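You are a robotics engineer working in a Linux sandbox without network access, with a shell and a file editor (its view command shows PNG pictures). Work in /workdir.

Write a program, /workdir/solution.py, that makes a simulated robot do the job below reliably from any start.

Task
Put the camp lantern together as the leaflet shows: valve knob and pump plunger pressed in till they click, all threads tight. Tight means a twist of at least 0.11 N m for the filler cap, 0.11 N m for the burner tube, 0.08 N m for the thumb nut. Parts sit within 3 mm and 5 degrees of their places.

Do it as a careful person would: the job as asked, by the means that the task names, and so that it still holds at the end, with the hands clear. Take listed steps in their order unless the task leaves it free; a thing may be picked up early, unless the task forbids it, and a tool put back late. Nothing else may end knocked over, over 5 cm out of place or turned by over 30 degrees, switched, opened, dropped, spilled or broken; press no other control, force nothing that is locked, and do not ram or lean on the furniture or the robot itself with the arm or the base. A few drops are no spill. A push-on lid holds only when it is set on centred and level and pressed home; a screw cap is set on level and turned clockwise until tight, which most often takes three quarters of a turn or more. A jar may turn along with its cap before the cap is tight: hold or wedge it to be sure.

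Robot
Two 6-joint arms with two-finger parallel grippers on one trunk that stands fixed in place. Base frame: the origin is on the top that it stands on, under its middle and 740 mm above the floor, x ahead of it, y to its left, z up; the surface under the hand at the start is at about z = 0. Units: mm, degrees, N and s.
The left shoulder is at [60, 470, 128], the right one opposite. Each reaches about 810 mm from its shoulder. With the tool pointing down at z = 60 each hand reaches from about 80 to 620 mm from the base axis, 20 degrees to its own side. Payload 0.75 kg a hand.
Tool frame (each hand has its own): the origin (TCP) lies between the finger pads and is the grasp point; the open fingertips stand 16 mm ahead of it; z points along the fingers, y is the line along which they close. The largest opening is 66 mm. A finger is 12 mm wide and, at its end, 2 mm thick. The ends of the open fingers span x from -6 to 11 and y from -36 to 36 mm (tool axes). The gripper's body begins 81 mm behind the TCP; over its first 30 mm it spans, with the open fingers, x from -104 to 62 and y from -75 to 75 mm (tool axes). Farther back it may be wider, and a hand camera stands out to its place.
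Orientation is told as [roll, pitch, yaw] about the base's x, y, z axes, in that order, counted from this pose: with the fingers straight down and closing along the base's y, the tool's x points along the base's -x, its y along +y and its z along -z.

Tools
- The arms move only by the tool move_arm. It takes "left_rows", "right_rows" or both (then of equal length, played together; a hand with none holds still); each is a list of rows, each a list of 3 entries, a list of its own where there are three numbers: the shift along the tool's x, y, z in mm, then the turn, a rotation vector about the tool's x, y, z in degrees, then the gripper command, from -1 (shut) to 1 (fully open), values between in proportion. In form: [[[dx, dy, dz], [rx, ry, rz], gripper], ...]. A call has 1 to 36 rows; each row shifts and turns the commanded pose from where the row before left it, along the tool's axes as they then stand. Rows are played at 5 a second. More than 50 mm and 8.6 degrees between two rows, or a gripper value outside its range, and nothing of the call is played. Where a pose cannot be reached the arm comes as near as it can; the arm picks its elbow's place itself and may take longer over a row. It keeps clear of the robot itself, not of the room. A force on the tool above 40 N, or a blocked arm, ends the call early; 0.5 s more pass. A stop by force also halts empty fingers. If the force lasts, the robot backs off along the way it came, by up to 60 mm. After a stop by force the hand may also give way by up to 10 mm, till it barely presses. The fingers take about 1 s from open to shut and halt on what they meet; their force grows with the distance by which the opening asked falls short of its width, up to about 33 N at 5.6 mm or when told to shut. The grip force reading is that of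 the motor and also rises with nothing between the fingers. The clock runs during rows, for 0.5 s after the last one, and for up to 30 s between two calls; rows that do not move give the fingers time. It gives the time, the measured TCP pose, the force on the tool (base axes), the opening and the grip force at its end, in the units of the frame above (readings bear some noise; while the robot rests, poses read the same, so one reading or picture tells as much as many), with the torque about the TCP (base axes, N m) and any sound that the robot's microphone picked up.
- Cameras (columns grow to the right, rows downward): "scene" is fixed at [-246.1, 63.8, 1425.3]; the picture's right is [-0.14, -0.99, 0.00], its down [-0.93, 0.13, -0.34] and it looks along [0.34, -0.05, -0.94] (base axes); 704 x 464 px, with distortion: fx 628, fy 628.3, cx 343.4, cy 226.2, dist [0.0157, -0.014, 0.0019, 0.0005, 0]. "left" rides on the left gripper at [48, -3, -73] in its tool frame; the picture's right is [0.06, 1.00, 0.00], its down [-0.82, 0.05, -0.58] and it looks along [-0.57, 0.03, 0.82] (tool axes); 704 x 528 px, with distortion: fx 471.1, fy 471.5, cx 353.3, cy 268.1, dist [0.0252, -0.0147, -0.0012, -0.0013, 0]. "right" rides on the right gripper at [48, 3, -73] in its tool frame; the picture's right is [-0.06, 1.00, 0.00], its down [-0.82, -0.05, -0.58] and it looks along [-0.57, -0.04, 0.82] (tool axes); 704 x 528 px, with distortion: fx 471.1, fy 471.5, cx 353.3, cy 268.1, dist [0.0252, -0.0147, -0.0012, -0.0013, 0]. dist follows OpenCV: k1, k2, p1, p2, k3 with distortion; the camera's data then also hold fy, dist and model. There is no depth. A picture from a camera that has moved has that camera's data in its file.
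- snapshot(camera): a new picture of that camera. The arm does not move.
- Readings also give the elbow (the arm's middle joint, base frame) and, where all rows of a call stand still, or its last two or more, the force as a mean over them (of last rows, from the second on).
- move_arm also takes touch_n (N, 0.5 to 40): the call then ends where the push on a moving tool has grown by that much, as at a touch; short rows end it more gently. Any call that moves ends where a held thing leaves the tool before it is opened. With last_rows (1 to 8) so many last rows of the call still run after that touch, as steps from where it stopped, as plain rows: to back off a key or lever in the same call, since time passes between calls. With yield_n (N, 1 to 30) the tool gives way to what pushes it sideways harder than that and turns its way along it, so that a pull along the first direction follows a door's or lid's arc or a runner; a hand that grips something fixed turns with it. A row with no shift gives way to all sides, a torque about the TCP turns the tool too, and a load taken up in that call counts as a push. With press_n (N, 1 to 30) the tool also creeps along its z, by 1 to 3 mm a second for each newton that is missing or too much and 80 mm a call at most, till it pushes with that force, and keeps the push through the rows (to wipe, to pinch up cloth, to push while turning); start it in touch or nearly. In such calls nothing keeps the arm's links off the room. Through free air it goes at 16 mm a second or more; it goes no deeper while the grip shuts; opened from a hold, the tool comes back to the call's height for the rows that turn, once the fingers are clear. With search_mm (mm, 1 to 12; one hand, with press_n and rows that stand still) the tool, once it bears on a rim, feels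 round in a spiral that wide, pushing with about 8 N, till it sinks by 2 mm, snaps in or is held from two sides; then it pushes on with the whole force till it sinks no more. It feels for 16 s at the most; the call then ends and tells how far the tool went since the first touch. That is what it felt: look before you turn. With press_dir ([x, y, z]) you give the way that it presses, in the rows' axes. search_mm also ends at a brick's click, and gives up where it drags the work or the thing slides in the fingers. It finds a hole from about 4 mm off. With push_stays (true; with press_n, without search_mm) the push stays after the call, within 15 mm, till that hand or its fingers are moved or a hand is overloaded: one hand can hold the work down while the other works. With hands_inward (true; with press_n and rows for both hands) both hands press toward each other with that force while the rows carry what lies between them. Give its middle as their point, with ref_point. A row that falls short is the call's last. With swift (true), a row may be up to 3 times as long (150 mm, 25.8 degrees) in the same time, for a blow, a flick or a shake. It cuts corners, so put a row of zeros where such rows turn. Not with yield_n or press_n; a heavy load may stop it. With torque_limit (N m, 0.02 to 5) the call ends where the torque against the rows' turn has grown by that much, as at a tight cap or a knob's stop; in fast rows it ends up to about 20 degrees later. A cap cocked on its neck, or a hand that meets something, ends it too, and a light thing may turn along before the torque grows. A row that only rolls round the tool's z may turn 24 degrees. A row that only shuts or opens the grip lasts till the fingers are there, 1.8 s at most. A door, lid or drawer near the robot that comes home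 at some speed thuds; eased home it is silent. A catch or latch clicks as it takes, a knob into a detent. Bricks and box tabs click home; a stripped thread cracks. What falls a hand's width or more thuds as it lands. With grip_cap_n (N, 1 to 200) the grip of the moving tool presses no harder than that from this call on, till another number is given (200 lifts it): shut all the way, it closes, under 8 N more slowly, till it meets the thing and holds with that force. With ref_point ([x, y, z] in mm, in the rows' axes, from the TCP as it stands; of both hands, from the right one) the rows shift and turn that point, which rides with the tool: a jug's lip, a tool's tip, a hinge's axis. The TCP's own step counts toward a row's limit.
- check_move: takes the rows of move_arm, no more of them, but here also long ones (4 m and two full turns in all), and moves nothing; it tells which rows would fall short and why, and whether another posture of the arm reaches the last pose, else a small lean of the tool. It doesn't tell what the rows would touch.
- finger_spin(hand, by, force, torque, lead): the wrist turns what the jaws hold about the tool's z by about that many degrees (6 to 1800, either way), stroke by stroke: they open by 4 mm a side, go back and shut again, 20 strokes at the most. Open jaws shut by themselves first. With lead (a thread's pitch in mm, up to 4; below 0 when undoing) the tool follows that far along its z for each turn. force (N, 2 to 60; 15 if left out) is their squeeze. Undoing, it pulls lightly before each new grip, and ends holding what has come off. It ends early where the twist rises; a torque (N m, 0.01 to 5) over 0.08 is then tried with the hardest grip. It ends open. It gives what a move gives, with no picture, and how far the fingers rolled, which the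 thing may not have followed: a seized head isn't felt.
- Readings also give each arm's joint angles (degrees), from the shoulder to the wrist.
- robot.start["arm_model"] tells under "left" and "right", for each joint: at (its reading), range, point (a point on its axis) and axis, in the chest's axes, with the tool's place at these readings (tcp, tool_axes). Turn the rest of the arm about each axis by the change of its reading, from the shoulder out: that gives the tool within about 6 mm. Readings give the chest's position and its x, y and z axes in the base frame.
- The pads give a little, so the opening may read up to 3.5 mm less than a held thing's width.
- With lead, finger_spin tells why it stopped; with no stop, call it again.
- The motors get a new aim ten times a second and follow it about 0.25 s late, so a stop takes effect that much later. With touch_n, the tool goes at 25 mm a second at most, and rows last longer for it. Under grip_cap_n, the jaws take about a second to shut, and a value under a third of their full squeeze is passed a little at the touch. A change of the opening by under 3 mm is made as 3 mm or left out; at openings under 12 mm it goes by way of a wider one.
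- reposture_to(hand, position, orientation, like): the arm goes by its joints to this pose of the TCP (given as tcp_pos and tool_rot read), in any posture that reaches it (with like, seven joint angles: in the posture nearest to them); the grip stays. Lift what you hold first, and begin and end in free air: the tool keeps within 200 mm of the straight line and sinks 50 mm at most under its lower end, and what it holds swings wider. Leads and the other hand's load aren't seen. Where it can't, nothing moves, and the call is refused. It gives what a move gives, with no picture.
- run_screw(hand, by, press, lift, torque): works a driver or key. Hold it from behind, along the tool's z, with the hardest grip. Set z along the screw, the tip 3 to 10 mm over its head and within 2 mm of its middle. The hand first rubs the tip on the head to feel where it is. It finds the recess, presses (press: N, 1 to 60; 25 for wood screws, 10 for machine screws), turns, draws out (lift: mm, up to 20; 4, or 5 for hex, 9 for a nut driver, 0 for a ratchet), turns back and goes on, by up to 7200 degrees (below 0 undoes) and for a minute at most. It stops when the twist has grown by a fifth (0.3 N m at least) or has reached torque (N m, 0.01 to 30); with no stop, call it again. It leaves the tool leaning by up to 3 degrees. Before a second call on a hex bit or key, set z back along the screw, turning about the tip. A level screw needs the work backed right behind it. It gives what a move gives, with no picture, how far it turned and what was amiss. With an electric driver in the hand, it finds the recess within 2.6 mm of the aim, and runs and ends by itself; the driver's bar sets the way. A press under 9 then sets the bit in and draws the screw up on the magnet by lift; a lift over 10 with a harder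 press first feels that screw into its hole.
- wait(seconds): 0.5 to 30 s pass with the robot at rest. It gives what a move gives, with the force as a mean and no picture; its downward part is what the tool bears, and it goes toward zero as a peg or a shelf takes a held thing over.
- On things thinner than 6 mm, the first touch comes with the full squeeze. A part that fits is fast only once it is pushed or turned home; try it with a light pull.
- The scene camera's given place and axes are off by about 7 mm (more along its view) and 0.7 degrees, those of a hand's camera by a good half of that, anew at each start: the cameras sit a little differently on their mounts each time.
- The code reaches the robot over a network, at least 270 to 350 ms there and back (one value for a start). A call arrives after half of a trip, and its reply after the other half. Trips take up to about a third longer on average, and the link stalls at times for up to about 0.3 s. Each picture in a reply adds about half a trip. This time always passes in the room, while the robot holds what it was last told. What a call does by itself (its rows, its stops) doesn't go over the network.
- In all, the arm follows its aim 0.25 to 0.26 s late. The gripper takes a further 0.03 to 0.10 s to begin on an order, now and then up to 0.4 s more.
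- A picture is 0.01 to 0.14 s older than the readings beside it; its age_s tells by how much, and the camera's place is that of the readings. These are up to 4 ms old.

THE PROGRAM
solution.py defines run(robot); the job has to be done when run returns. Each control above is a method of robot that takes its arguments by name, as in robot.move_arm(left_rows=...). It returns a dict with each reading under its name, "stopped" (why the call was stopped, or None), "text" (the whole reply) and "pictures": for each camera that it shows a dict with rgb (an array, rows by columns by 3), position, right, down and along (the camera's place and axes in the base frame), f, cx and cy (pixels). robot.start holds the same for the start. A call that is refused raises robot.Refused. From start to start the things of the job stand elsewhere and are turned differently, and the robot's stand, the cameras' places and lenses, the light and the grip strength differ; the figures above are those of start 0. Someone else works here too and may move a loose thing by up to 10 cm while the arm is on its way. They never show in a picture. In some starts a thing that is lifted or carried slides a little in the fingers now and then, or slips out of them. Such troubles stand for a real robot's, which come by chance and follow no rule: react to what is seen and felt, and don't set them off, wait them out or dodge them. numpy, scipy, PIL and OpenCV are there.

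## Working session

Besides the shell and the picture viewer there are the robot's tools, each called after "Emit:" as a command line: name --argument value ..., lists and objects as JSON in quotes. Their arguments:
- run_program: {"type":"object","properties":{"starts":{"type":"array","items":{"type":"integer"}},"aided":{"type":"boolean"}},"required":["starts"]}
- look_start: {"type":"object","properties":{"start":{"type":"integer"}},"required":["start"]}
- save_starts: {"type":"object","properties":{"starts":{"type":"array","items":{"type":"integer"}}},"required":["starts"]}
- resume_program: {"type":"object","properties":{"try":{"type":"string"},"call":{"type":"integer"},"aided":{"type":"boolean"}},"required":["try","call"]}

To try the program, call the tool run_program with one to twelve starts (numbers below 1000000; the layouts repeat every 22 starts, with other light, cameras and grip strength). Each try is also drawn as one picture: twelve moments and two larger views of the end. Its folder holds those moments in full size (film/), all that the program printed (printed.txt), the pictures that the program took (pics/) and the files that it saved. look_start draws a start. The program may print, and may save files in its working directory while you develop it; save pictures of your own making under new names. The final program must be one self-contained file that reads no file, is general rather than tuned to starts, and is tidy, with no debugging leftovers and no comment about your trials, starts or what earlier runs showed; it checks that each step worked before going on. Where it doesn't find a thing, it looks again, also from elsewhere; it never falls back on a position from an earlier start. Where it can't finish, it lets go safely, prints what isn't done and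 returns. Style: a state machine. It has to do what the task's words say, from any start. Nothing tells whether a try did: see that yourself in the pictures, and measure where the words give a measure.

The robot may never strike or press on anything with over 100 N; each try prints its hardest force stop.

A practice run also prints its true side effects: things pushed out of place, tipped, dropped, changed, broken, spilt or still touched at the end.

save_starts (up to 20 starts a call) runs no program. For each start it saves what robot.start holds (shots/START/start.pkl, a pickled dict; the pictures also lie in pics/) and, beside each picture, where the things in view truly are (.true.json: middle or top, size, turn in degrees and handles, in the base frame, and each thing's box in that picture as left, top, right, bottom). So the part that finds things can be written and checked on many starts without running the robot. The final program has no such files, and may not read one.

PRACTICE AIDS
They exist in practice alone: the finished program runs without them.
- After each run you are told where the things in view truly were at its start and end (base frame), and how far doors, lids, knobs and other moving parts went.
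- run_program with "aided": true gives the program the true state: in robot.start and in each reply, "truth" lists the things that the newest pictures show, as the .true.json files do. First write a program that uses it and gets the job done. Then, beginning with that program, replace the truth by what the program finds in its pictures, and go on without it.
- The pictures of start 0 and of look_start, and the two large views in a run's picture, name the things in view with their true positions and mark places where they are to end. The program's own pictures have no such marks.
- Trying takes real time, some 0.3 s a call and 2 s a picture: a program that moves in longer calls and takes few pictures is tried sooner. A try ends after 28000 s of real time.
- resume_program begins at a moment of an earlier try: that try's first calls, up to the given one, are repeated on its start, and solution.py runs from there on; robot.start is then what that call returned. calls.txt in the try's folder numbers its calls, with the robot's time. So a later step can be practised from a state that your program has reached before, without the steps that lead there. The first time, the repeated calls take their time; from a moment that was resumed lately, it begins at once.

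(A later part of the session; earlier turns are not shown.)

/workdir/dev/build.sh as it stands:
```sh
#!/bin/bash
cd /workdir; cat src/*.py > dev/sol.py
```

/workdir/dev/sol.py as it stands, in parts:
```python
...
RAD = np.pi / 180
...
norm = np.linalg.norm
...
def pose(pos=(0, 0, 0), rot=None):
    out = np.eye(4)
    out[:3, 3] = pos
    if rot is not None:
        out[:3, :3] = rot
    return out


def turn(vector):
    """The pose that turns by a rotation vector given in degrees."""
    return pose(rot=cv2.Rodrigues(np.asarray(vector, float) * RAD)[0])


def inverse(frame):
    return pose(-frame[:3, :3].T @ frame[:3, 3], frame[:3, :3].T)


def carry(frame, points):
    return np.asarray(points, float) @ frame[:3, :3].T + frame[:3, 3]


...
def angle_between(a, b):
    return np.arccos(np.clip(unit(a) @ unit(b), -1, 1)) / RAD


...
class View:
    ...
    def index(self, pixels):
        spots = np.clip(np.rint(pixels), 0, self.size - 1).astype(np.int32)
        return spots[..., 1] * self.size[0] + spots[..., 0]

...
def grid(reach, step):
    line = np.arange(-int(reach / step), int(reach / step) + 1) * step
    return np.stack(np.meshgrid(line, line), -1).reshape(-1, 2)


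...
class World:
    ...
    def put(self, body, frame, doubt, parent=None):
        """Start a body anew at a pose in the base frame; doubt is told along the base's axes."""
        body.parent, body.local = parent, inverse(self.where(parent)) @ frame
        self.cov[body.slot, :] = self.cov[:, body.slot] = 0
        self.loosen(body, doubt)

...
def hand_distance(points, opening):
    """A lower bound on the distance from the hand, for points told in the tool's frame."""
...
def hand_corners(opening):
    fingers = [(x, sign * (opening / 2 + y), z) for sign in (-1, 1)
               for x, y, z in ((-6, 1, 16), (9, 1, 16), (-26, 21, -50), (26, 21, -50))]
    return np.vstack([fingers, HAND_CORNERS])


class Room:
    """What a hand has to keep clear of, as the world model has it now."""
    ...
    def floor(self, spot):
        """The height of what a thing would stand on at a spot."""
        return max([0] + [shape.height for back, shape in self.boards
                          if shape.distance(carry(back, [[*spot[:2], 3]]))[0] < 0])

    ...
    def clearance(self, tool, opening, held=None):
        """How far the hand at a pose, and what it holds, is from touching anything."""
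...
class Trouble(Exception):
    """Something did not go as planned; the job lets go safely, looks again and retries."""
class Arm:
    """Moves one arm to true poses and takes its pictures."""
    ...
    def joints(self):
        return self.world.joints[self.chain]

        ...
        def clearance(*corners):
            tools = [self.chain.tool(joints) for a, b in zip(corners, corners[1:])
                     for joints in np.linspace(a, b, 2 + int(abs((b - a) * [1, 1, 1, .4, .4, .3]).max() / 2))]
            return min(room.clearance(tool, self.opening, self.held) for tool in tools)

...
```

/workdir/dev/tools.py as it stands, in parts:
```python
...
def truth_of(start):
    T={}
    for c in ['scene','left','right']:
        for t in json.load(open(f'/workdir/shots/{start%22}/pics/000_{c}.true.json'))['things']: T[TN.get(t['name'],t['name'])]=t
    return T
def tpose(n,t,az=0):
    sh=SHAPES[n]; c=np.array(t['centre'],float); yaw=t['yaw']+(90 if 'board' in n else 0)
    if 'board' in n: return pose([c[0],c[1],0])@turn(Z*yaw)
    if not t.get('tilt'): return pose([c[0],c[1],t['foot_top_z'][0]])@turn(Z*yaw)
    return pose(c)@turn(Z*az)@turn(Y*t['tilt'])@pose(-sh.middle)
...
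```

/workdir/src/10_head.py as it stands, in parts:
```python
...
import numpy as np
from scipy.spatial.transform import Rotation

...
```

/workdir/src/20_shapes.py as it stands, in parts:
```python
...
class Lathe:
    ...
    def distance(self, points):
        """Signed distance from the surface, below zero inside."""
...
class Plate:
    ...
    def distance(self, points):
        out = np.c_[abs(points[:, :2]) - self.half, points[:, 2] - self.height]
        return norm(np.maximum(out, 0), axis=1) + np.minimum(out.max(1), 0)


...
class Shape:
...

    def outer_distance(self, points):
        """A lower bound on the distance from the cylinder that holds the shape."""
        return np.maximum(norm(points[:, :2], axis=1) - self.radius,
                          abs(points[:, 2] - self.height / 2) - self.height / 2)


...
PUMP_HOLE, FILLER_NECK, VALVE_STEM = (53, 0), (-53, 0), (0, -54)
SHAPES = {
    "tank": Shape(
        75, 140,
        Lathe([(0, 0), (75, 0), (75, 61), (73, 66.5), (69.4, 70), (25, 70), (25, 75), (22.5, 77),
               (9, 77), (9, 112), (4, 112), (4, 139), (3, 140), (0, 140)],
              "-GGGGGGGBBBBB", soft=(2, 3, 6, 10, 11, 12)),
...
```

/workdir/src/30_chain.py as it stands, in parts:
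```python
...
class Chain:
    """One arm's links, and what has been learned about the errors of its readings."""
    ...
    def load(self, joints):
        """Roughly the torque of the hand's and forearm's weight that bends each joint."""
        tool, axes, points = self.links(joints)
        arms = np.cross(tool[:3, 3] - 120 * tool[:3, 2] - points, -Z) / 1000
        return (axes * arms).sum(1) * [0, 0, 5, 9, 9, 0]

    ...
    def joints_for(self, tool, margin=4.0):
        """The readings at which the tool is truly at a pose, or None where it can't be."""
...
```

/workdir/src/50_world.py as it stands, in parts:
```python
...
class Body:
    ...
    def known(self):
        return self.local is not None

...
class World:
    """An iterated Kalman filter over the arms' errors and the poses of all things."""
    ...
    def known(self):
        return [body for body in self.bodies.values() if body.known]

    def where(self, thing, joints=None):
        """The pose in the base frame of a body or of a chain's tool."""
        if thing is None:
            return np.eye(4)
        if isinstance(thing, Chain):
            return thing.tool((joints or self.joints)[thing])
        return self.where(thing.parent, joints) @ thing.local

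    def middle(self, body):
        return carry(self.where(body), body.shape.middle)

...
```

```bash
cd /workdir; cat > src/80_plan.py <<'E'
# ---------------------------------------------------------------------- planning

@dataclass
class Part:
    """How a part is handled. Places are told in the tank's frame."""
    name: str
    seat: tuple             # where its origin ends up
    gate: float             # the height of its origin where it starts to be a close fit
    grips: tuple            # (height, width, distance from the axis) of each place to hold it
    squeeze: float = 200
    clicks: bool = False
    twist: float = 0.0      # N m to which its thread is tightened


TANK = Part("tank", (0, 0, 0), 0, ((94, 18, 0),))
LEAFLET = [
    Part("pump plunger", (*PUMP_HOLE, 13), 70, ((66, 22, 0),), clicks=True),
    Part("valve knob", (*VALVE_STEM, 71), 84, ((13, 26, 0),), clicks=True),
    Part("filler cap", (*FILLER_NECK, 70), 83, ((13, 30, 0),), twist=0.15),
    Part("steel collar", (0, 0, 70), 77, ((34, 56, 0),), squeeze=15),
    Part("burner pan", (0, 0, 112), 140, ((13.5, 28, 0),)),
    Part("burner tube", (0, 0, 126), 140, ((68, 14, 0),), twist=0.15),
    Part("mesh mantle", (0, 0, 146), 212, ((35, 34, 0), (25, 34, 0)), squeeze=6),
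    Part("lantern globe", (0, 0, 114.5), 126, ((93, 3, 42.5), (93, 3, -42.5))),
    Part("globe guard", (0, 0, 114.5), 130, ((92, 3.3, 49.3), (92, 3.3, -49.3))),
    Part("lantern hood", (0, 0, 212), 256, ((22, 52, 0),)),
    Part("thumb nut", (0, 0, 237), 256, ((12, 24, 0),), twist=0.12),
]


@dataclass
class Hold:
    """A way to hold a part: the tool's pose in the part's frame."""
    frame: np.ndarray
    width: float
    cost: float

    @property
    def opening(self):
        return min(max(self.width + 14, 22), Arm.OPEN)


@dataclass
class Stance:
    """A tool pose at which a part is taken or left, with the ways in and out of it."""
    tool: np.ndarray
    raised: np.ndarray
    backed: np.ndarray
    cost: float


@dataclass
class Leg:
    """One carry: to the part's seat, or to a rest from where it can be taken anew."""
    arm: Arm
    hold: Hold
    rest: np.ndarray
    cost: float


def tilt_of(frame):
    return angle_between(frame[:3, 2], Z)


def levelled(frame):
    """The same pose of a round part, spun about its axis till its y is level."""
    return frame @ turn(Z * np.arctan2(frame[2, 1], frame[2, 0]) / RAD)


class Planner:
    """Chooses arms, holds and resting places by reach and free space."""

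    def __init__(self, world, arms):
        self.world, self.arms = world, arms

    def holds(self, part, leans):
        return sorted((Hold(pose((0, offset, height)) @ turn(Y * (180 + lean)) @ pose(-Z * ahead), width,
                            abs(lean) / 8 + (ahead - 7) / 3 + rank / 2)
                       for rank, (height, width, offset) in enumerate(part.grips)
                       for lean in leans for ahead in (7, 11)
                       if not offset or (abs(lean) <= 30 and ahead == 7)), key=lambda hold: hold.cost)

    def stance(self, arm, body, frame, hold, rise, room):
        """The best spin of a hold about a part's axis, or None where none is in reach and clear."""
        overhang = -carry(inverse(hold.frame), body.shape.hull)[:, 2].min()
        if body is not self.world["tank"] and self.on_stack(frame):
            overhang = max(overhang, self.stack_top() - carry(frame, hold.frame[:3, 3])[2])
        back = max(overhang + 26, 50)
        reachable = []
        for spin in range(0, 360, 15):
            tool = levelled(frame) @ turn(Z * spin) @ hold.frame
            if tool[2, 2] > -0.15 or abs(tool[2, 1]) > 0.45:
                continue
            stance = Stance(tool, pose(Z * rise) @ tool, tool @ pose(-Z * back), 0)
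            postures = [arm.chain.joints_for(each) for each in (tool, stance.raised, stance.backed)]
            if all(joints is not None for joints in postures) and np.ptp(postures, axis=0).max() < 60:
                stance.cost = max(map(strain, postures)) + 6 * abs(tool[2, 1]) + 2 * (1 + tool[2, 2])
                reachable.append(stance)
        own = carry(frame, body.shape.hull)
        best = None
        for stance in sorted(reachable, key=lambda each: each.cost):
            if best and stance.cost > best.cost:
                break
            if hand_distance(carry(inverse(stance.tool), own), hold.opening).min() < 0.5:
                continue
            gaps = [room.clearance(tool, hold.opening) for tool in (
                stance.tool, stance.tool @ pose(-Z * 12), stance.tool @ pose(-Z * 30), stance.backed,
                pose(Z * rise / 2) @ stance.tool, stance.raised)]
            stance.cost += (8 - min(gaps[0], 8)) / 8 + (14 - min(gaps[1:] + [14])) / 5
            if min(gaps) > 0.5 and (best is None or stance.cost < best.cost):
                best = stance
        return best

    def lantern(self):
        tank = self.world["tank"]
        return [tank] + [body for body in self.world.known() if body.parent is tank]

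    def stack_top(self):
        return max(self.world.middle(body)[2] + body.shape.height / 2 for body in self.lantern())

    def on_stack(self, frame):
        return norm(frame[:2, 3] - self.world.where(self.world["tank"])[:2, 3]) < 20

    def seat(self, part, height=None):
        x, y, z = part.seat
        return self.world.where(self.world["tank"]) @ pose((x, y, z if height is None else height))

    def taking(self, arm, body, frame, hold, room=None):
        return self.stance(arm, body, frame, hold, 30, room or Room(self.world, without=[body]))

    def seating(self, arm, part, hold, room=None):
        body, seat = self.world[part.name], self.seat(part, self.release_height(part, hold))
        top = self.stack_top() if self.on_stack(seat) else part.gate
        room = room or Room(self.world, close_to=self.lantern(), without=[body])
        return self.stance(arm, body, seat, hold, top + 8 - seat[2, 3], room)

    def release_height(self, part, hold):
        """The guard is let go above its seat, as no finger fits between it and the globe."""
        if part.name != "globe guard":
            return part.seat[2]
        return self.world.middle(self.world["lantern globe"])[2] + 53 - carry(
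            hold.frame, hand_corners(hold.opening)[:8])[:, 2].min()

    def rests(self, body, reach_of, least=215, count=5):
        """Free, flat spots for a body, best first by reach_of(spots)."""
        room = Room(self.world, without=[body])
        spots = grid(220, 10) + (300, -40)
        size = body.shape.radius if body.name == "tank" else body.shape.bound
        free = np.min([norm(spots - point, axis=1) for point in room.cloud[::5, :2]], axis=0) - size
        level = np.min([abs(shape.distance(carry(back, np.c_[spots, np.full(len(spots), -1e3)])))
                        for back, shape in room.boards] + [np.full(len(spots), 1e3)], axis=0)
        costs = reach_of(spots) - 1.5 * np.minimum(free, 25 if body.name == "tank" else 70)
        found = []
        for k in np.argsort(costs):
            if (free[k] > 12 and level[k] > size + 6 and norm(spots[k]) > least
                    and all(norm(spots[k] - other[:2]) > 35 for other in found)):
                found.append(np.r_[spots[k], room.floor(spots[k])])
                if len(found) == count:
                    break
        return found

    def direct(self, part, frame, seatings):
        """The best leg that takes a part from a pose to its seat, or None."""
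        body, best = self.world[part.name], None
        room = Room(self.world, without=[body])
        for leg in seatings:
            if best is None or leg.cost < best.cost:
                taking = self.taking(leg.arm, body, frame, leg.hold, room)
                if taking and (best is None or leg.cost + taking.cost < best.cost):
                    best = Leg(leg.arm, leg.hold, None, leg.cost + taking.cost)
        return best

    def shifting(self, part, rest, leans):
        """The best leg that takes a part from where it is to a rest, or None."""
        body, best = self.world[part.name], None
        room = Room(self.world, without=[body])
        for hold, arm in itertools.product(self.holds(part, leans), self.arms):
            if best is None or hold.cost < best.cost:
                taking = self.taking(arm, body, self.world.where(body), hold, room)
                leaving = taking and self.taking(arm, body, rest, hold, room)
                if leaving and (best is None or hold.cost + taking.cost + leaving.cost < best.cost):
                    best = Leg(arm, hold, rest, hold.cost + taking.cost + leaving.cost)
        return best

    def next_leg(self, part):
        """The first leg of the easiest way to get a part to its seat."""
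        body = self.world[part.name]
        frame, tilt = self.world.where(body), tilt_of(self.world.where(body))
        lying = tilt > 50
        upright_only = part.twist or (part.clicks and part.name != "pump plunger")
        leans = (0,) if upright_only else (0, -15, 15, -30, 30, -45, 45, -60, 60)
        room = Room(self.world, close_to=self.lantern(), without=[body])
        seatings = [Leg(arm, hold, None, 1.5 * hold.cost + stance.cost)
                    for hold in self.holds(part, leans) for arm in self.arms
                    for stance in [self.seating(arm, part, hold, room)] if stance]
        seatings.sort(key=lambda leg: leg.cost)
        plans = [self.direct(part, frame, seatings)]
        if plans[0] is None or plans[0].cost > (20 if lying else 9):
            for spot in self.rests(body, self.farther_arm, count=3):
                for rest in rest_poses(body, spot, tilt):
                    second = self.direct(part, rest, seatings)
                    first = (second or tilt > 130) and self.shifting(
                        part, rest, np.arange(-165, 181, 15) if lying else np.arange(-45, 46, 15))
                    if first:
                        first.cost += 5 + (second.cost if second else 30)
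                        plans.append(first)
        if not any(plans):
            raise Trouble(f"no way to bring the {part.name} to its place")
        return min(filter(None, plans), key=lambda leg: leg.cost)

    def farther_arm(self, spots):
        return np.max([norm(spots - arm.chain.shoulder[:2], axis=1) for arm in self.arms], axis=0)


def rest_poses(body, spot, tilt):
    """How a part may be left at a spot: standing if it can, and lying if it lies now."""
    poses = [pose(spot)] if body.name != "pump plunger" and tilt < 130 else []
    if tilt > 50:
        poses += [lying_pose(body.shape, spot, heading) for heading in range(0, 360, 45)]
    return poses


def lying_pose(shape, spot, heading):
    """A shape on its side, tipped so that it rests on both of its ends."""
    def lifted(tilt):
        frame = turn(Z * heading) @ turn(Y * tilt) @ pose(-shape.middle)
        return pose(spot - Z * carry(frame, shape.hull)[:, 2].min()) @ frame
    return min(map(lifted, range(80, 101)), key=lambda frame: carry(frame, shape.middle)[2])


def strain(joints):
    """How awkward a posture is."""
    return (max(0, 55 - joints[2]) / 12 + max(0, joints[4] - 108) / 8 + max(0, 35 - joints[4]) / 8
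            + abs(joints[3]) / 60 + (joints[5] / 110) ** 2 + max(0, abs(joints[5]) - 140) / 8)


E
python3 - <<'E'
s=open('/workdir/src/80_plan.py').read()
s=s.replace('''        level = np.min([abs(shape.distance(carry(back, np.c_[spots, np.full(len(spots), -1e3)])))
''','''        level = np.min([abs(shape.rim_distance(carry(back, np.c_[spots, 0 * free])))
''')
open('/workdir/src/80_plan.py','w').write(s)
s=open('/workdir/src/20_shapes.py').read()
s=s.replace('''    def outer_distance(self, points):''','''    def rim_distance(self, points):
        """For a board, how far outside its rim points are, seen from above."""
        return (abs(points[:, :2]) - self.solids[0].half).max(1)

    def outer_distance(self, points):''')
open('/workdir/src/20_shapes.py','w').write(s)
E
dev/build.sh; cat >> dev/tools.py <<'E'
class FakeRobot:
    def __init__(s,st): s.start=pickle.load(open(f'/workdir/shots/{st}/start.pkl','rb'))
def board_floor(T,p):
    for n,h in(('green board',(110,110)),('blue board',(145,150))):
        if n in T and abs(p[0]-T[n]['centre'][0])<h[0] and abs(p[1]-T[n]['centre'][1])<h[1]: return 6
    return 0
def guess_pose(n,t,T):
    if n=='pump plunger' or t.get('tilt',0)>60: return tpose(n,t,t['yaw']+180)
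    if t.get('tilt'):
        g=np.array(T['green board']['centre'][:2]); d=np.array(t['centre'][:2])-g; k=abs(d).argmax()
        return tpose(n,t,(0 if d[0]>0 else 180) if k==0 else (90 if d[1]>0 else -90))
    return tpose(n,t)
def true_world(st):
    r=FakeRobot(st); T=truth_of(st)
    ch=[Chain(r.start,s) for s in('right','left')]; w=World(ch); arms=[Arm(r,w,c) for c in ch]
    for n,t in T.items():
        if n in SHAPES: w.put(w[n],guess_pose(n,t,T),[1]*6)
    w.put(w['plunger stand'],w.where(w['green board'])@pose([65,0,6]),[1]*6)
    return w,arms,T
E
cat > dev/t5.py <<'E'
from tools import *
for st in map(int,sys.argv[1:]):
    w,arms,T=true_world(st); P=Planner(w,arms); t0=time.time(); out=[]
    tank=w['tank']; sh=arms[0].chain.shoulder[:2]; r=norm(w.middle(tank)[:2]-sh)
    if r>475:
        sp=P.rests(tank,lambda s:norm(s-sh,axis=1),250); leg=P.shifting(TANK,pose(sp[0]),np.arange(-45,46,15))
        out.append('tank %d->%d %s %s'%(r,norm(sp[0][:2]-sh),sp[0][:2],leg and leg.arm.side[0]+'%.0f'%leg.cost)); w.put(tank,pose(sp[0],w.where(tank)[:3,:3]),[1]*6)
    for part in LEAFLET:
        b=w[part.name]; o=part.name.split()[1][:4]+':'
        if not b.known: out.append(o+'?'); continue
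        for k in range(3):
            try: leg=P.next_leg(part)
            except Trouble as e: o+='FAIL'; break
            lean=round(np.arctan2(-leg.hold.frame[0,2],-leg.hold.frame[2,2])/RAD)
            o+='%s%+d(%.0f)'%(leg.arm.side[0],lean,leg.cost)
            if leg.rest is None: break
            o+='>'; w.put(b,leg.rest,[1]*6)
        w.put(b,P.seat(part),[1]*6,tank); out.append(o)
    print(st,'%.0fs'%(time.time()-t0),' '.join(out),flush=True)
E
python3 dev/t5.py 0 5 15 21
```

```text
0 20s plun:FAIL knob:l-15(11)>r+0(2) cap:l+0(11)>r+0(3) coll:l-30(7) pan:r+0(1) tube:FAIL mant:l+0(11)>r+0(4) glob:r-15(4) guar:r-15(4) hood:r+0(1) nut:r+0(3)
5 21s plun:FAIL knob:l+0(8)>r+0(1) cap:l+0(8)>r+0(1) coll:l-30(8) pan:r+0(1) tube:r-30(11)>r+0(1) mant:r-15(4) glob:r-15(4) guar:r-15(4) hood:r+0(1) nut:l+0(12)>r+0(4)
15 57s plun:l+120(43)>l-45(16) knob:l+0(7)>r+0(1) cap:l+0(8)>r+0(2) coll:l-30(7) pan:r+0(1) tube:r-30(12)>r+0(2) mant:FAIL glob:r-15(5) guar:r-15(5) hood:r+0(2) nut:FAIL
21 25s tank 586->211 [  80 -260] r3 plun:FAIL knob:l+0(9)>r+0(1) cap:l+0(9)>r+0(2) coll:l+0(5)>r+0(0) pan:r+0(1) tube:l+0(5)>r+0(0) mant:l+0(5)>r+0(0) glob:r+0(2) guar:r+0(2) hood:r+0(0) nut:l+0(8)>r+0(1)
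```

```bash
cd /workdir; cat > dev/t6.py <<'E'
from tools import *
st=int(sys.argv[1]); part=[p for p in LEAFLET if sys.argv[2] in p.name][0]
w,arms,T=true_world(st); P=Planner(w,arms); b=w[part.name]
for p in LEAFLET[:LEAFLET.index(part)]: w.put(w[p.name],P.seat(p),[1]*6,w['tank'])
print(w.middle(b),w.where(b)[:3,2],Room(w).leaflet_foot)
for h in P.holds(part,range(-90,91,15)):
    lean=round(np.arctan2(-h.frame[0,2],-h.frame[2,2])/RAD); f=lambda s:'%.1f'%s.cost if s else '-'
    print(lean,h.frame[:3,3],'take',[f(P.taking(a,b,w.where(b),h)) for a in arms],'seat',[f(P.seating(a,part,h)) for a in arms])
print(P.rests(b,P.farther_arm))
E
python3 dev/t6.py 5 plunger;  python3 dev/t6.py 0 tube | head -12
```

```text
[336. 235.  16.] [1.   0.   0.07] 510.0
0 [-0.  0. 73.] take ['-', '-'] seat ['1.3', '-']
0 [-0.  0. 77.] take ['-', '-'] seat ['0.5', '-']
-15 [-1.81  0.   72.76] take ['-', '-'] seat ['2.6', '-']
15 [ 1.81  0.   72.76] take ['-', '-'] seat ['2.4', '-']
-15 [-2.85  0.   76.63] take ['-', '-'] seat ['1.2', '-']
15 [ 2.85  0.   76.63] take ['-', '-'] seat ['1.5', '-']
-30 [-3.5   0.   72.06] take ['-', '-'] seat ['3.8', '2.9']
30 [ 3.5   0.   72.06] take ['-', '-'] seat ['3.5', '5.1']
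-30 [-5.5   0.   75.53] take ['-', '-'] seat ['3.0', '2.0']
30 [ 5.5   0.   75.53] take ['-', '-'] seat ['2.4', '4.5']
-45 [-4.95  0.   70.95] take ['-', '-'] seat ['4.8', '4.3']
45 [ 4.95  0.   70.95] take ['-', '-'] seat ['4.1', '5.1']
-45 [-7.78  0.   73.78] take ['-', '-'] seat ['4.1', '3.8']
45 [ 7.78  0.   73.78] take ['-', '-'] seat ['3.7', '4.2']
-60 [-6.06  0.   69.5 ] take ['-', '-'] seat ['6.2', '-']
60 [ 6.06  0.   69.5 ] take ['-', '-'] seat ['5.4', '-']
-60 [-9.53  0.   71.5 ] take ['-', '-'] seat ['5.7', '-']
60 [ 9.53  0.   71.5 ] take ['-', '6.7'] seat ['4.4', '-']
-75 [-6.76  0.   67.81] take ['-', '1.0'] seat ['-', '-']
75 [ 6.76  0.   67.81] take ['-', '4.1'] seat ['-', '-']
-75 [-10.63   0.    68.85] take ['-', '0.5'] seat ['-', '-']
75 [10.63  0.   68.85] take ['-', '3.4'] seat ['-', '-']
-90 [-7.  0. 66.] take ['-', '0.9'] seat ['-', '-']
90 [ 7.  0. 66.] take ['-', '2.3'] seat ['-', '-']
-90 [-11.   0.  66.] take ['-', '0.4'] seat ['-', '-']
90 [11.  0. 66.] take ['-', '1.8'] seat ['-', '-']
[array([480, -20,   0]), array([ 140, -170,    0]), array([510,   0,   0]), array([440, -10,   0]), array([ 110, -190,    0])]
[360.  80.  71.] [0. 0. 1.] 460.0
0 [-0.  0. 75.] take ['-', '0.0'] seat ['0.1', '-']
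0 [-0.  0. 79.] take ['-', '0.0'] seat ['0.1', '-']
-15 [-1.81  0.   74.76] take ['-', '0.1'] seat ['0.1', '-']
15 [ 1.81  0.   74.76] take ['-', '0.8'] seat ['1.0', '-']
-15 [-2.85  0.   78.63] take ['-', '0.1'] seat ['0.1', '-']
15 [ 2.85  0.   78.63] take ['-', '0.8'] seat ['1.0', '-']
-30 [-3.5   0.   74.06] take ['0.3', '0.8'] seat ['0.4', '0.5']
30 [ 3.5   0.   74.06] take ['2.6', '1.5'] seat ['1.4', '3.8']
-30 [-5.5   0.   77.53] take ['0.3', '0.8'] seat ['0.4', '0.5']
30 [ 5.5   0.   77.53] take ['2.6', '1.5'] seat ['1.4', '3.8']
-45 [-4.95  0.   72.95] take ['2.6', '2.3'] seat ['1.5', '0.6']
```

```bash
cd /workdir; python3 - <<'E'
s=open('src/80_plan.py').read()
s=s.replace('''        for spin in range(0, 360, 15):
            tool = levelled(frame) @ turn(Z * spin) @ hold.frame
            if tool[2, 2] > -0.15 or abs(tool[2, 1]) > 0.45:
                continue
''','''        tools = levelled(frame) @ SPINS @ hold.frame
        for tool in tools[(tools[:, 2, 2] < -0.15) & (abs(tools[:, 2, 1]) < 0.45)]:
''')
s=s.replace('''@dataclass
class Hold:''','''SPINS = np.array([turn(Z * spin) for spin in range(0, 360, 15)])


@dataclass
class Hold:''')
a=s.index('    def rests('); b=s.index('    def direct(')
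s=s[:a]+'''    def rests(self, body, size, cost_of, count):
        """Free, flat spots for something of a size, the cheapest by cost_of(spots, free) first."""
        room = Room(self.world, without=[body])
        spots = grid(230, 5) + (290, 20)
        free = cKDTree(room.cloud[:, :2]).query(spots)[0] - size
        level = np.min([abs(shape.rim_distance(carry(back, np.c_[spots, 0 * free])))
                        for back, shape in room.boards], axis=0)
        usable = (free > 10) & (level > size + 5) & (norm(spots, axis=1) > 180 + size)
        spots, found = spots[usable][np.argsort(cost_of(spots, free)[usable])], []
        while len(spots) and len(found) < count:
            found.append(np.r_[spots[0], room.floor(spots[0])])
            spots = spots[norm(spots - spots[0], axis=1) > 40]
        return found

'''+s[b:]
a=s.index('        plans = [self.direct(part, frame, seatings)]'); b=s.index('def lying_pose')
s=s[:a]+'''        best = self.direct(part, frame, seatings)
        for count, rest in enumerate(self.rest_poses(body, tilt)):
            if best and best.cost < 12 + 8 * lying + count / 3:
                break
            second = self.direct(part, rest, seatings)
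            first = (second or tilt > 130) and self.shifting(
                part, rest, range(-165, 181, 15) if lying else range(-45, 46, 15))
            if first:
                first.cost += 5 + (second.cost if second else 0)
                best = first if best is None or first.cost < best.cost else best
        if best is None:
            raise Trouble(f"no way to bring the {part.name} to its place")
        return best

    def rest_poses(self, body, tilt):
        """Where a part may be left on its way: standing if it can, or lying if it lies now."""
        right, left = (arm.chain.shoulder[:2] for arm in self.arms)

        def for_both(spots, free):
            return (np.maximum(norm(spots - right, axis=1), 490) + np.maximum(norm(spots - left, axis=1), 520)
                    - np.minimum(free, 60))

        def for_either(spots, free):
            nearer = np.minimum(norm(spots - right, axis=1), norm(spots - left, axis=1))
            return abs(nearer - 420) + 0.3 * norm(spots - self.world.middle(body)[:2], axis=1) \\
                - 2 * np.minimum(free, 70)

        if body.name != "pump plunger" and tilt < 130:
            yield from map(pose, self.rests(body, body.shape.radius, for_both, 10))
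        if tilt > 50:
            for spot in self.rests(body, body.shape.bound, for_either, 8):
                yield from (lying_pose(body.shape, spot, heading) for heading in range(0, 360, 45))

    def station(self):
        """The leg that brings the tank within easy reach of the right arm, or None if it is."""
        tank, shoulder = self.world["tank"], self.arms[0].chain.shoulder[:2]
        frame = self.world.where(tank)
        if norm(frame[:2, 3] - shoulder) < 480:
            return None
        for spot in self.rests(tank, 75, lambda spots, free: (
                np.maximum(norm(spots - shoulder, axis=1), 440) - np.minimum(free, 40)
                + 0.2 * norm(spots - frame[:2, 3], axis=1)), 5):
            leg = self.shifting(TANK, pose(spot, frame[:3, :3]), range(-45, 46, 15))
            if leg and norm(spot[:2] - shoulder) < norm(frame[:2, 3] - shoulder) - 15:
                return leg
        return None


'''+s[b:]
s=s.replace('''        """The guard is let go above its seat, as no finger fits between it and the globe."""
        if part.name != "globe guard":''','''        """Most parts are held down to their seat; no finger fits between guard and globe, though."""
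        if part.name == "pump plunger":
            return part.seat[2] + 14
        if part.name != "globe guard":''')
open('src/80_plan.py','w').write(s)
s=open('src/10_head.py').read()
s=s.replace("from scipy.spatial.transform","from scipy.spatial import cKDTree\nfrom scipy.spatial.transform")
open('src/10_head.py','w').write(s)
s=open('dev/t5.py').read()
a=s.index("    tank=w['tank']"); b=s.index("    for part in LEAFLET")
s=s[:a]+'''    tank=w['tank']; sh=arms[0].chain.shoulder[:2]; r=norm(w.middle(tank)[:2]-sh); leg=P.station()
    if leg: out.append('tank %d->%d %s %s'%(r,norm(leg.rest[:2,3]-sh),leg.rest[:2,3],leg.arm.side[0]+'%.0f'%leg.cost)); w.put(tank,leg.rest,[1]*6)
'''+s[b:]
open('dev/t5.py','w').write(s)
E
dev/build.sh; (python3 dev/t5.py 0 1 2 3 4 5 6 7 8 9 10 > /tmp/a.txt & python3 dev/t5.py 11 12 13 14 15 16 17 18 19 20 21 >/tmp/b.txt; wait; cat /tmp/a.txt /tmp/b.txt)
```

```text
0 28s plun:FAIL knob:l+0(8)>r+0(1) cap:l+0(9)>r+0(2) coll:l-30(7) pan:r+0(1) tube:l+0(5)>r+0(0) mant:r-45(12) glob:r-15(4) guar:r-15(4) hood:r+0(1) nut:r+0(3)
1 32s plun:FAIL knob:l-15(11)>r+0(2) cap:l-15(12)>r+0(2) coll:l-15(5) pan:r+0(1) tube:l+0(5)>r+0(0) mant:r-15(3) glob:r+0(3) guar:r+0(3) hood:r+0(0) nut:r+0(2)
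2 15s plun:FAIL knob:l+0(7)>r+0(1) cap:l+0(4) coll:l-30(8) pan:r+0(1) tube:l+0(7)>r+0(1) mant:r-15(3) glob:r-15(5) guar:r-15(5) hood:r+0(2) nut:r+0(5)
3 8s tank 485->437 [ 330. -125.] r0 plun:l+45(21) knob:l+0(8)>r+0(1) cap:l+0(7)>r+0(1) coll:l-30(10) pan:r+0(1) tube:l+0(5)>r+0(0) mant:l+0(6)>r+0(1) glob:r-15(4) guar:r-15(4) hood:r+0(1) nut:r+0(4)
4 34s tank 555->499 [255. -10.] r2 plun:l-45(18) knob:l+0(1) cap:l+0(1) coll:l+0(3) pan:r+0(1) tube:FAIL mant:l+90(31)>l-45(12) glob:r-30(7) guar:r-30(8) hood:r-15(3) nut:FAIL
5 16s plun:l+60(26) knob:l+0(8)>r+0(1) cap:l+0(7)>r+0(1) coll:l-30(8) pan:r+0(1) tube:l+0(6)>r+0(1) mant:r-15(4) glob:r-15(4) guar:r-15(4) hood:r+0(1) nut:l+0(12)>r+0(4)
6 43s plun:FAIL knob:l+0(7)>r+0(1) cap:l+0(8)>r+0(1) coll:l-30(7) pan:r+0(1) tube:l+0(7)>r+0(1) mant:r-45(12) glob:r-15(4) guar:r-15(5) hood:r+0(2) nut:l+0(10)>r+0(4)
7 23s plun:l+75(35)>l-45(14) knob:l+0(7)>r+0(1) cap:l+0(7)>r+0(1) coll:l-30(9) pan:r+0(1) tube:l+0(6)>r+0(1) mant:r-15(4) glob:r-15(4) guar:r-15(5) hood:r+0(2) nut:l+0(12)>r+0(4)
8 43s plun:FAIL knob:l+0(7)>r+0(1) cap:l+0(7)>r+0(1) coll:l-30(9) pan:r+0(1) tube:l+0(8)>r+0(2) mant:r-30(8) glob:r-15(5) guar:r-15(5) hood:r-15(3) nut:FAIL
9 32s tank 518->439 [280. -90.] r0 plun:l-135(53)>l-45(14) knob:l+0(3) cap:l+0(8)>r+0(1) coll:l-30(8) pan:r+0(1) tube:l+0(6)>r+0(0) mant:r-15(4) glob:r-15(4) guar:r-15(4) hood:r+0(1) nut:l+0(9)>r+0(3)
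10 25s plun:l-90(37)>l-45(14) knob:l+0(7)>r+0(1) cap:r+0(4) coll:l-30(8) pan:r+0(1) tube:l+0(7)>r+0(2) mant:l+0(8)>r-15(3) glob:r-15(5) guar:r-15(5) hood:r+0(3) nut:FAIL
11 38s tank 503->441 [ 315. -110.] r0 plun:FAIL knob:l+0(8)>r+0(1) cap:l+0(7)>r+0(1) coll:l-30(9) pan:r+0(1) tube:l+0(6)>r+0(0) mant:l+0(7)>r+0(2) glob:r-15(4) guar:r-15(4) hood:r+0(1) nut:l+0(10)>r+0(3)
12 22s tank 487->438 [ 330. -125.] r0 plun:l+75(35)>l-45(14) knob:l+0(7)>r+0(1) cap:l+0(7)>r+0(1) coll:l-30(9) pan:r+0(1) tube:l+0(6)>r+0(0) mant:r-15(4) glob:r-15(4) guar:r-15(4) hood:r+0(1) nut:l+0(9)>r+0(3)
13 23s tank 495->439 [ 325. -120.] r0 plun:FAIL knob:l+0(7)>r+0(1) cap:l+0(8)>r+0(1) coll:l-30(9) pan:r+0(1) tube:l+0(6)>r+0(0) mant:r-15(3) glob:r-15(4) guar:r-15(4) hood:r+0(1) nut:l+0(10)>r+0(3)
14 24s plun:FAIL knob:l+0(7)>r+0(1) cap:l+0(8)>r+0(1) coll:l-30(8) pan:r+0(1) tube:l+0(8)>r+0(2) mant:r-15(7) glob:r-15(5) guar:r-15(5) hood:r+0(3) nut:FAIL
15 95s plun:l+120(40)>l-45(13) knob:l+0(7)>r+0(1) cap:l+0(7)>r+0(1) coll:l-30(7) pan:r+0(1) tube:l+0(7)>r+0(2) mant:FAIL glob:r-15(5) guar:r-15(5) hood:r+0(2) nut:FAIL
16 25s tank 483->440 [ 300. -100.] r0 plun:r+60(17) knob:l+0(8)>r+0(1) cap:l+0(8)>r+0(2) coll:l-30(8) pan:r+0(1) tube:l+0(6)>r+0(0) mant:r-30(7) glob:r-15(4) guar:r-15(4) hood:r+0(1) nut:l+30(16)>r+0(3)
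17 73s plun:r+75(34)>l-45(15) knob:? cap:? coll:l-30(7) pan:r+0(1) tube:l+0(6)>r+0(1) mant:FAIL glob:r-15(4) guar:r-15(4) hood:r+0(2) nut:l+0(13)>r+0(4)
18 52s tank 499->439 [290. -95.] r0 plun:l-90(35)>l-45(13) knob:l+0(7)>r+0(1) cap:l+0(7)>r+0(1) coll:l-30(7) pan:r+0(1) tube:l+0(6)>r+0(0) mant:r-45(12) glob:r-15(4) guar:r-15(4) hood:r+0(1) nut:l+30(17)>r+0(3)
19 18s tank 503->439 [ 305. -105.] r0 plun:l+75(40)>l-45(17) knob:l+0(7)>r+0(1) cap:l+0(8)>r+0(1) coll:l-30(8) pan:r+0(1) tube:l+0(6)>r+0(0) mant:r-30(10) glob:r-15(4) guar:r-15(4) hood:r+0(1) nut:l+0(9)>r+0(3)
20 96s plun:FAIL knob:l+0(7)>r+0(1) cap:l+0(3) coll:l-30(7) pan:r+0(1) tube:l+0(7)>r+0(1) mant:l+75(32)>l-45(11) glob:r-15(5) guar:r-15(5) hood:r+0(2) nut:l+0(11)>r+0(4)
21 22s tank 586->490 [255. -20.] l2 plun:FAIL knob:l-15(11)>r+0(1) cap:l+0(3) coll:l+0(1) pan:r+0(1) tube:FAIL mant:l-15(7) glob:r-30(7) guar:r-30(8) hood:r-15(3) nut:FAIL
```

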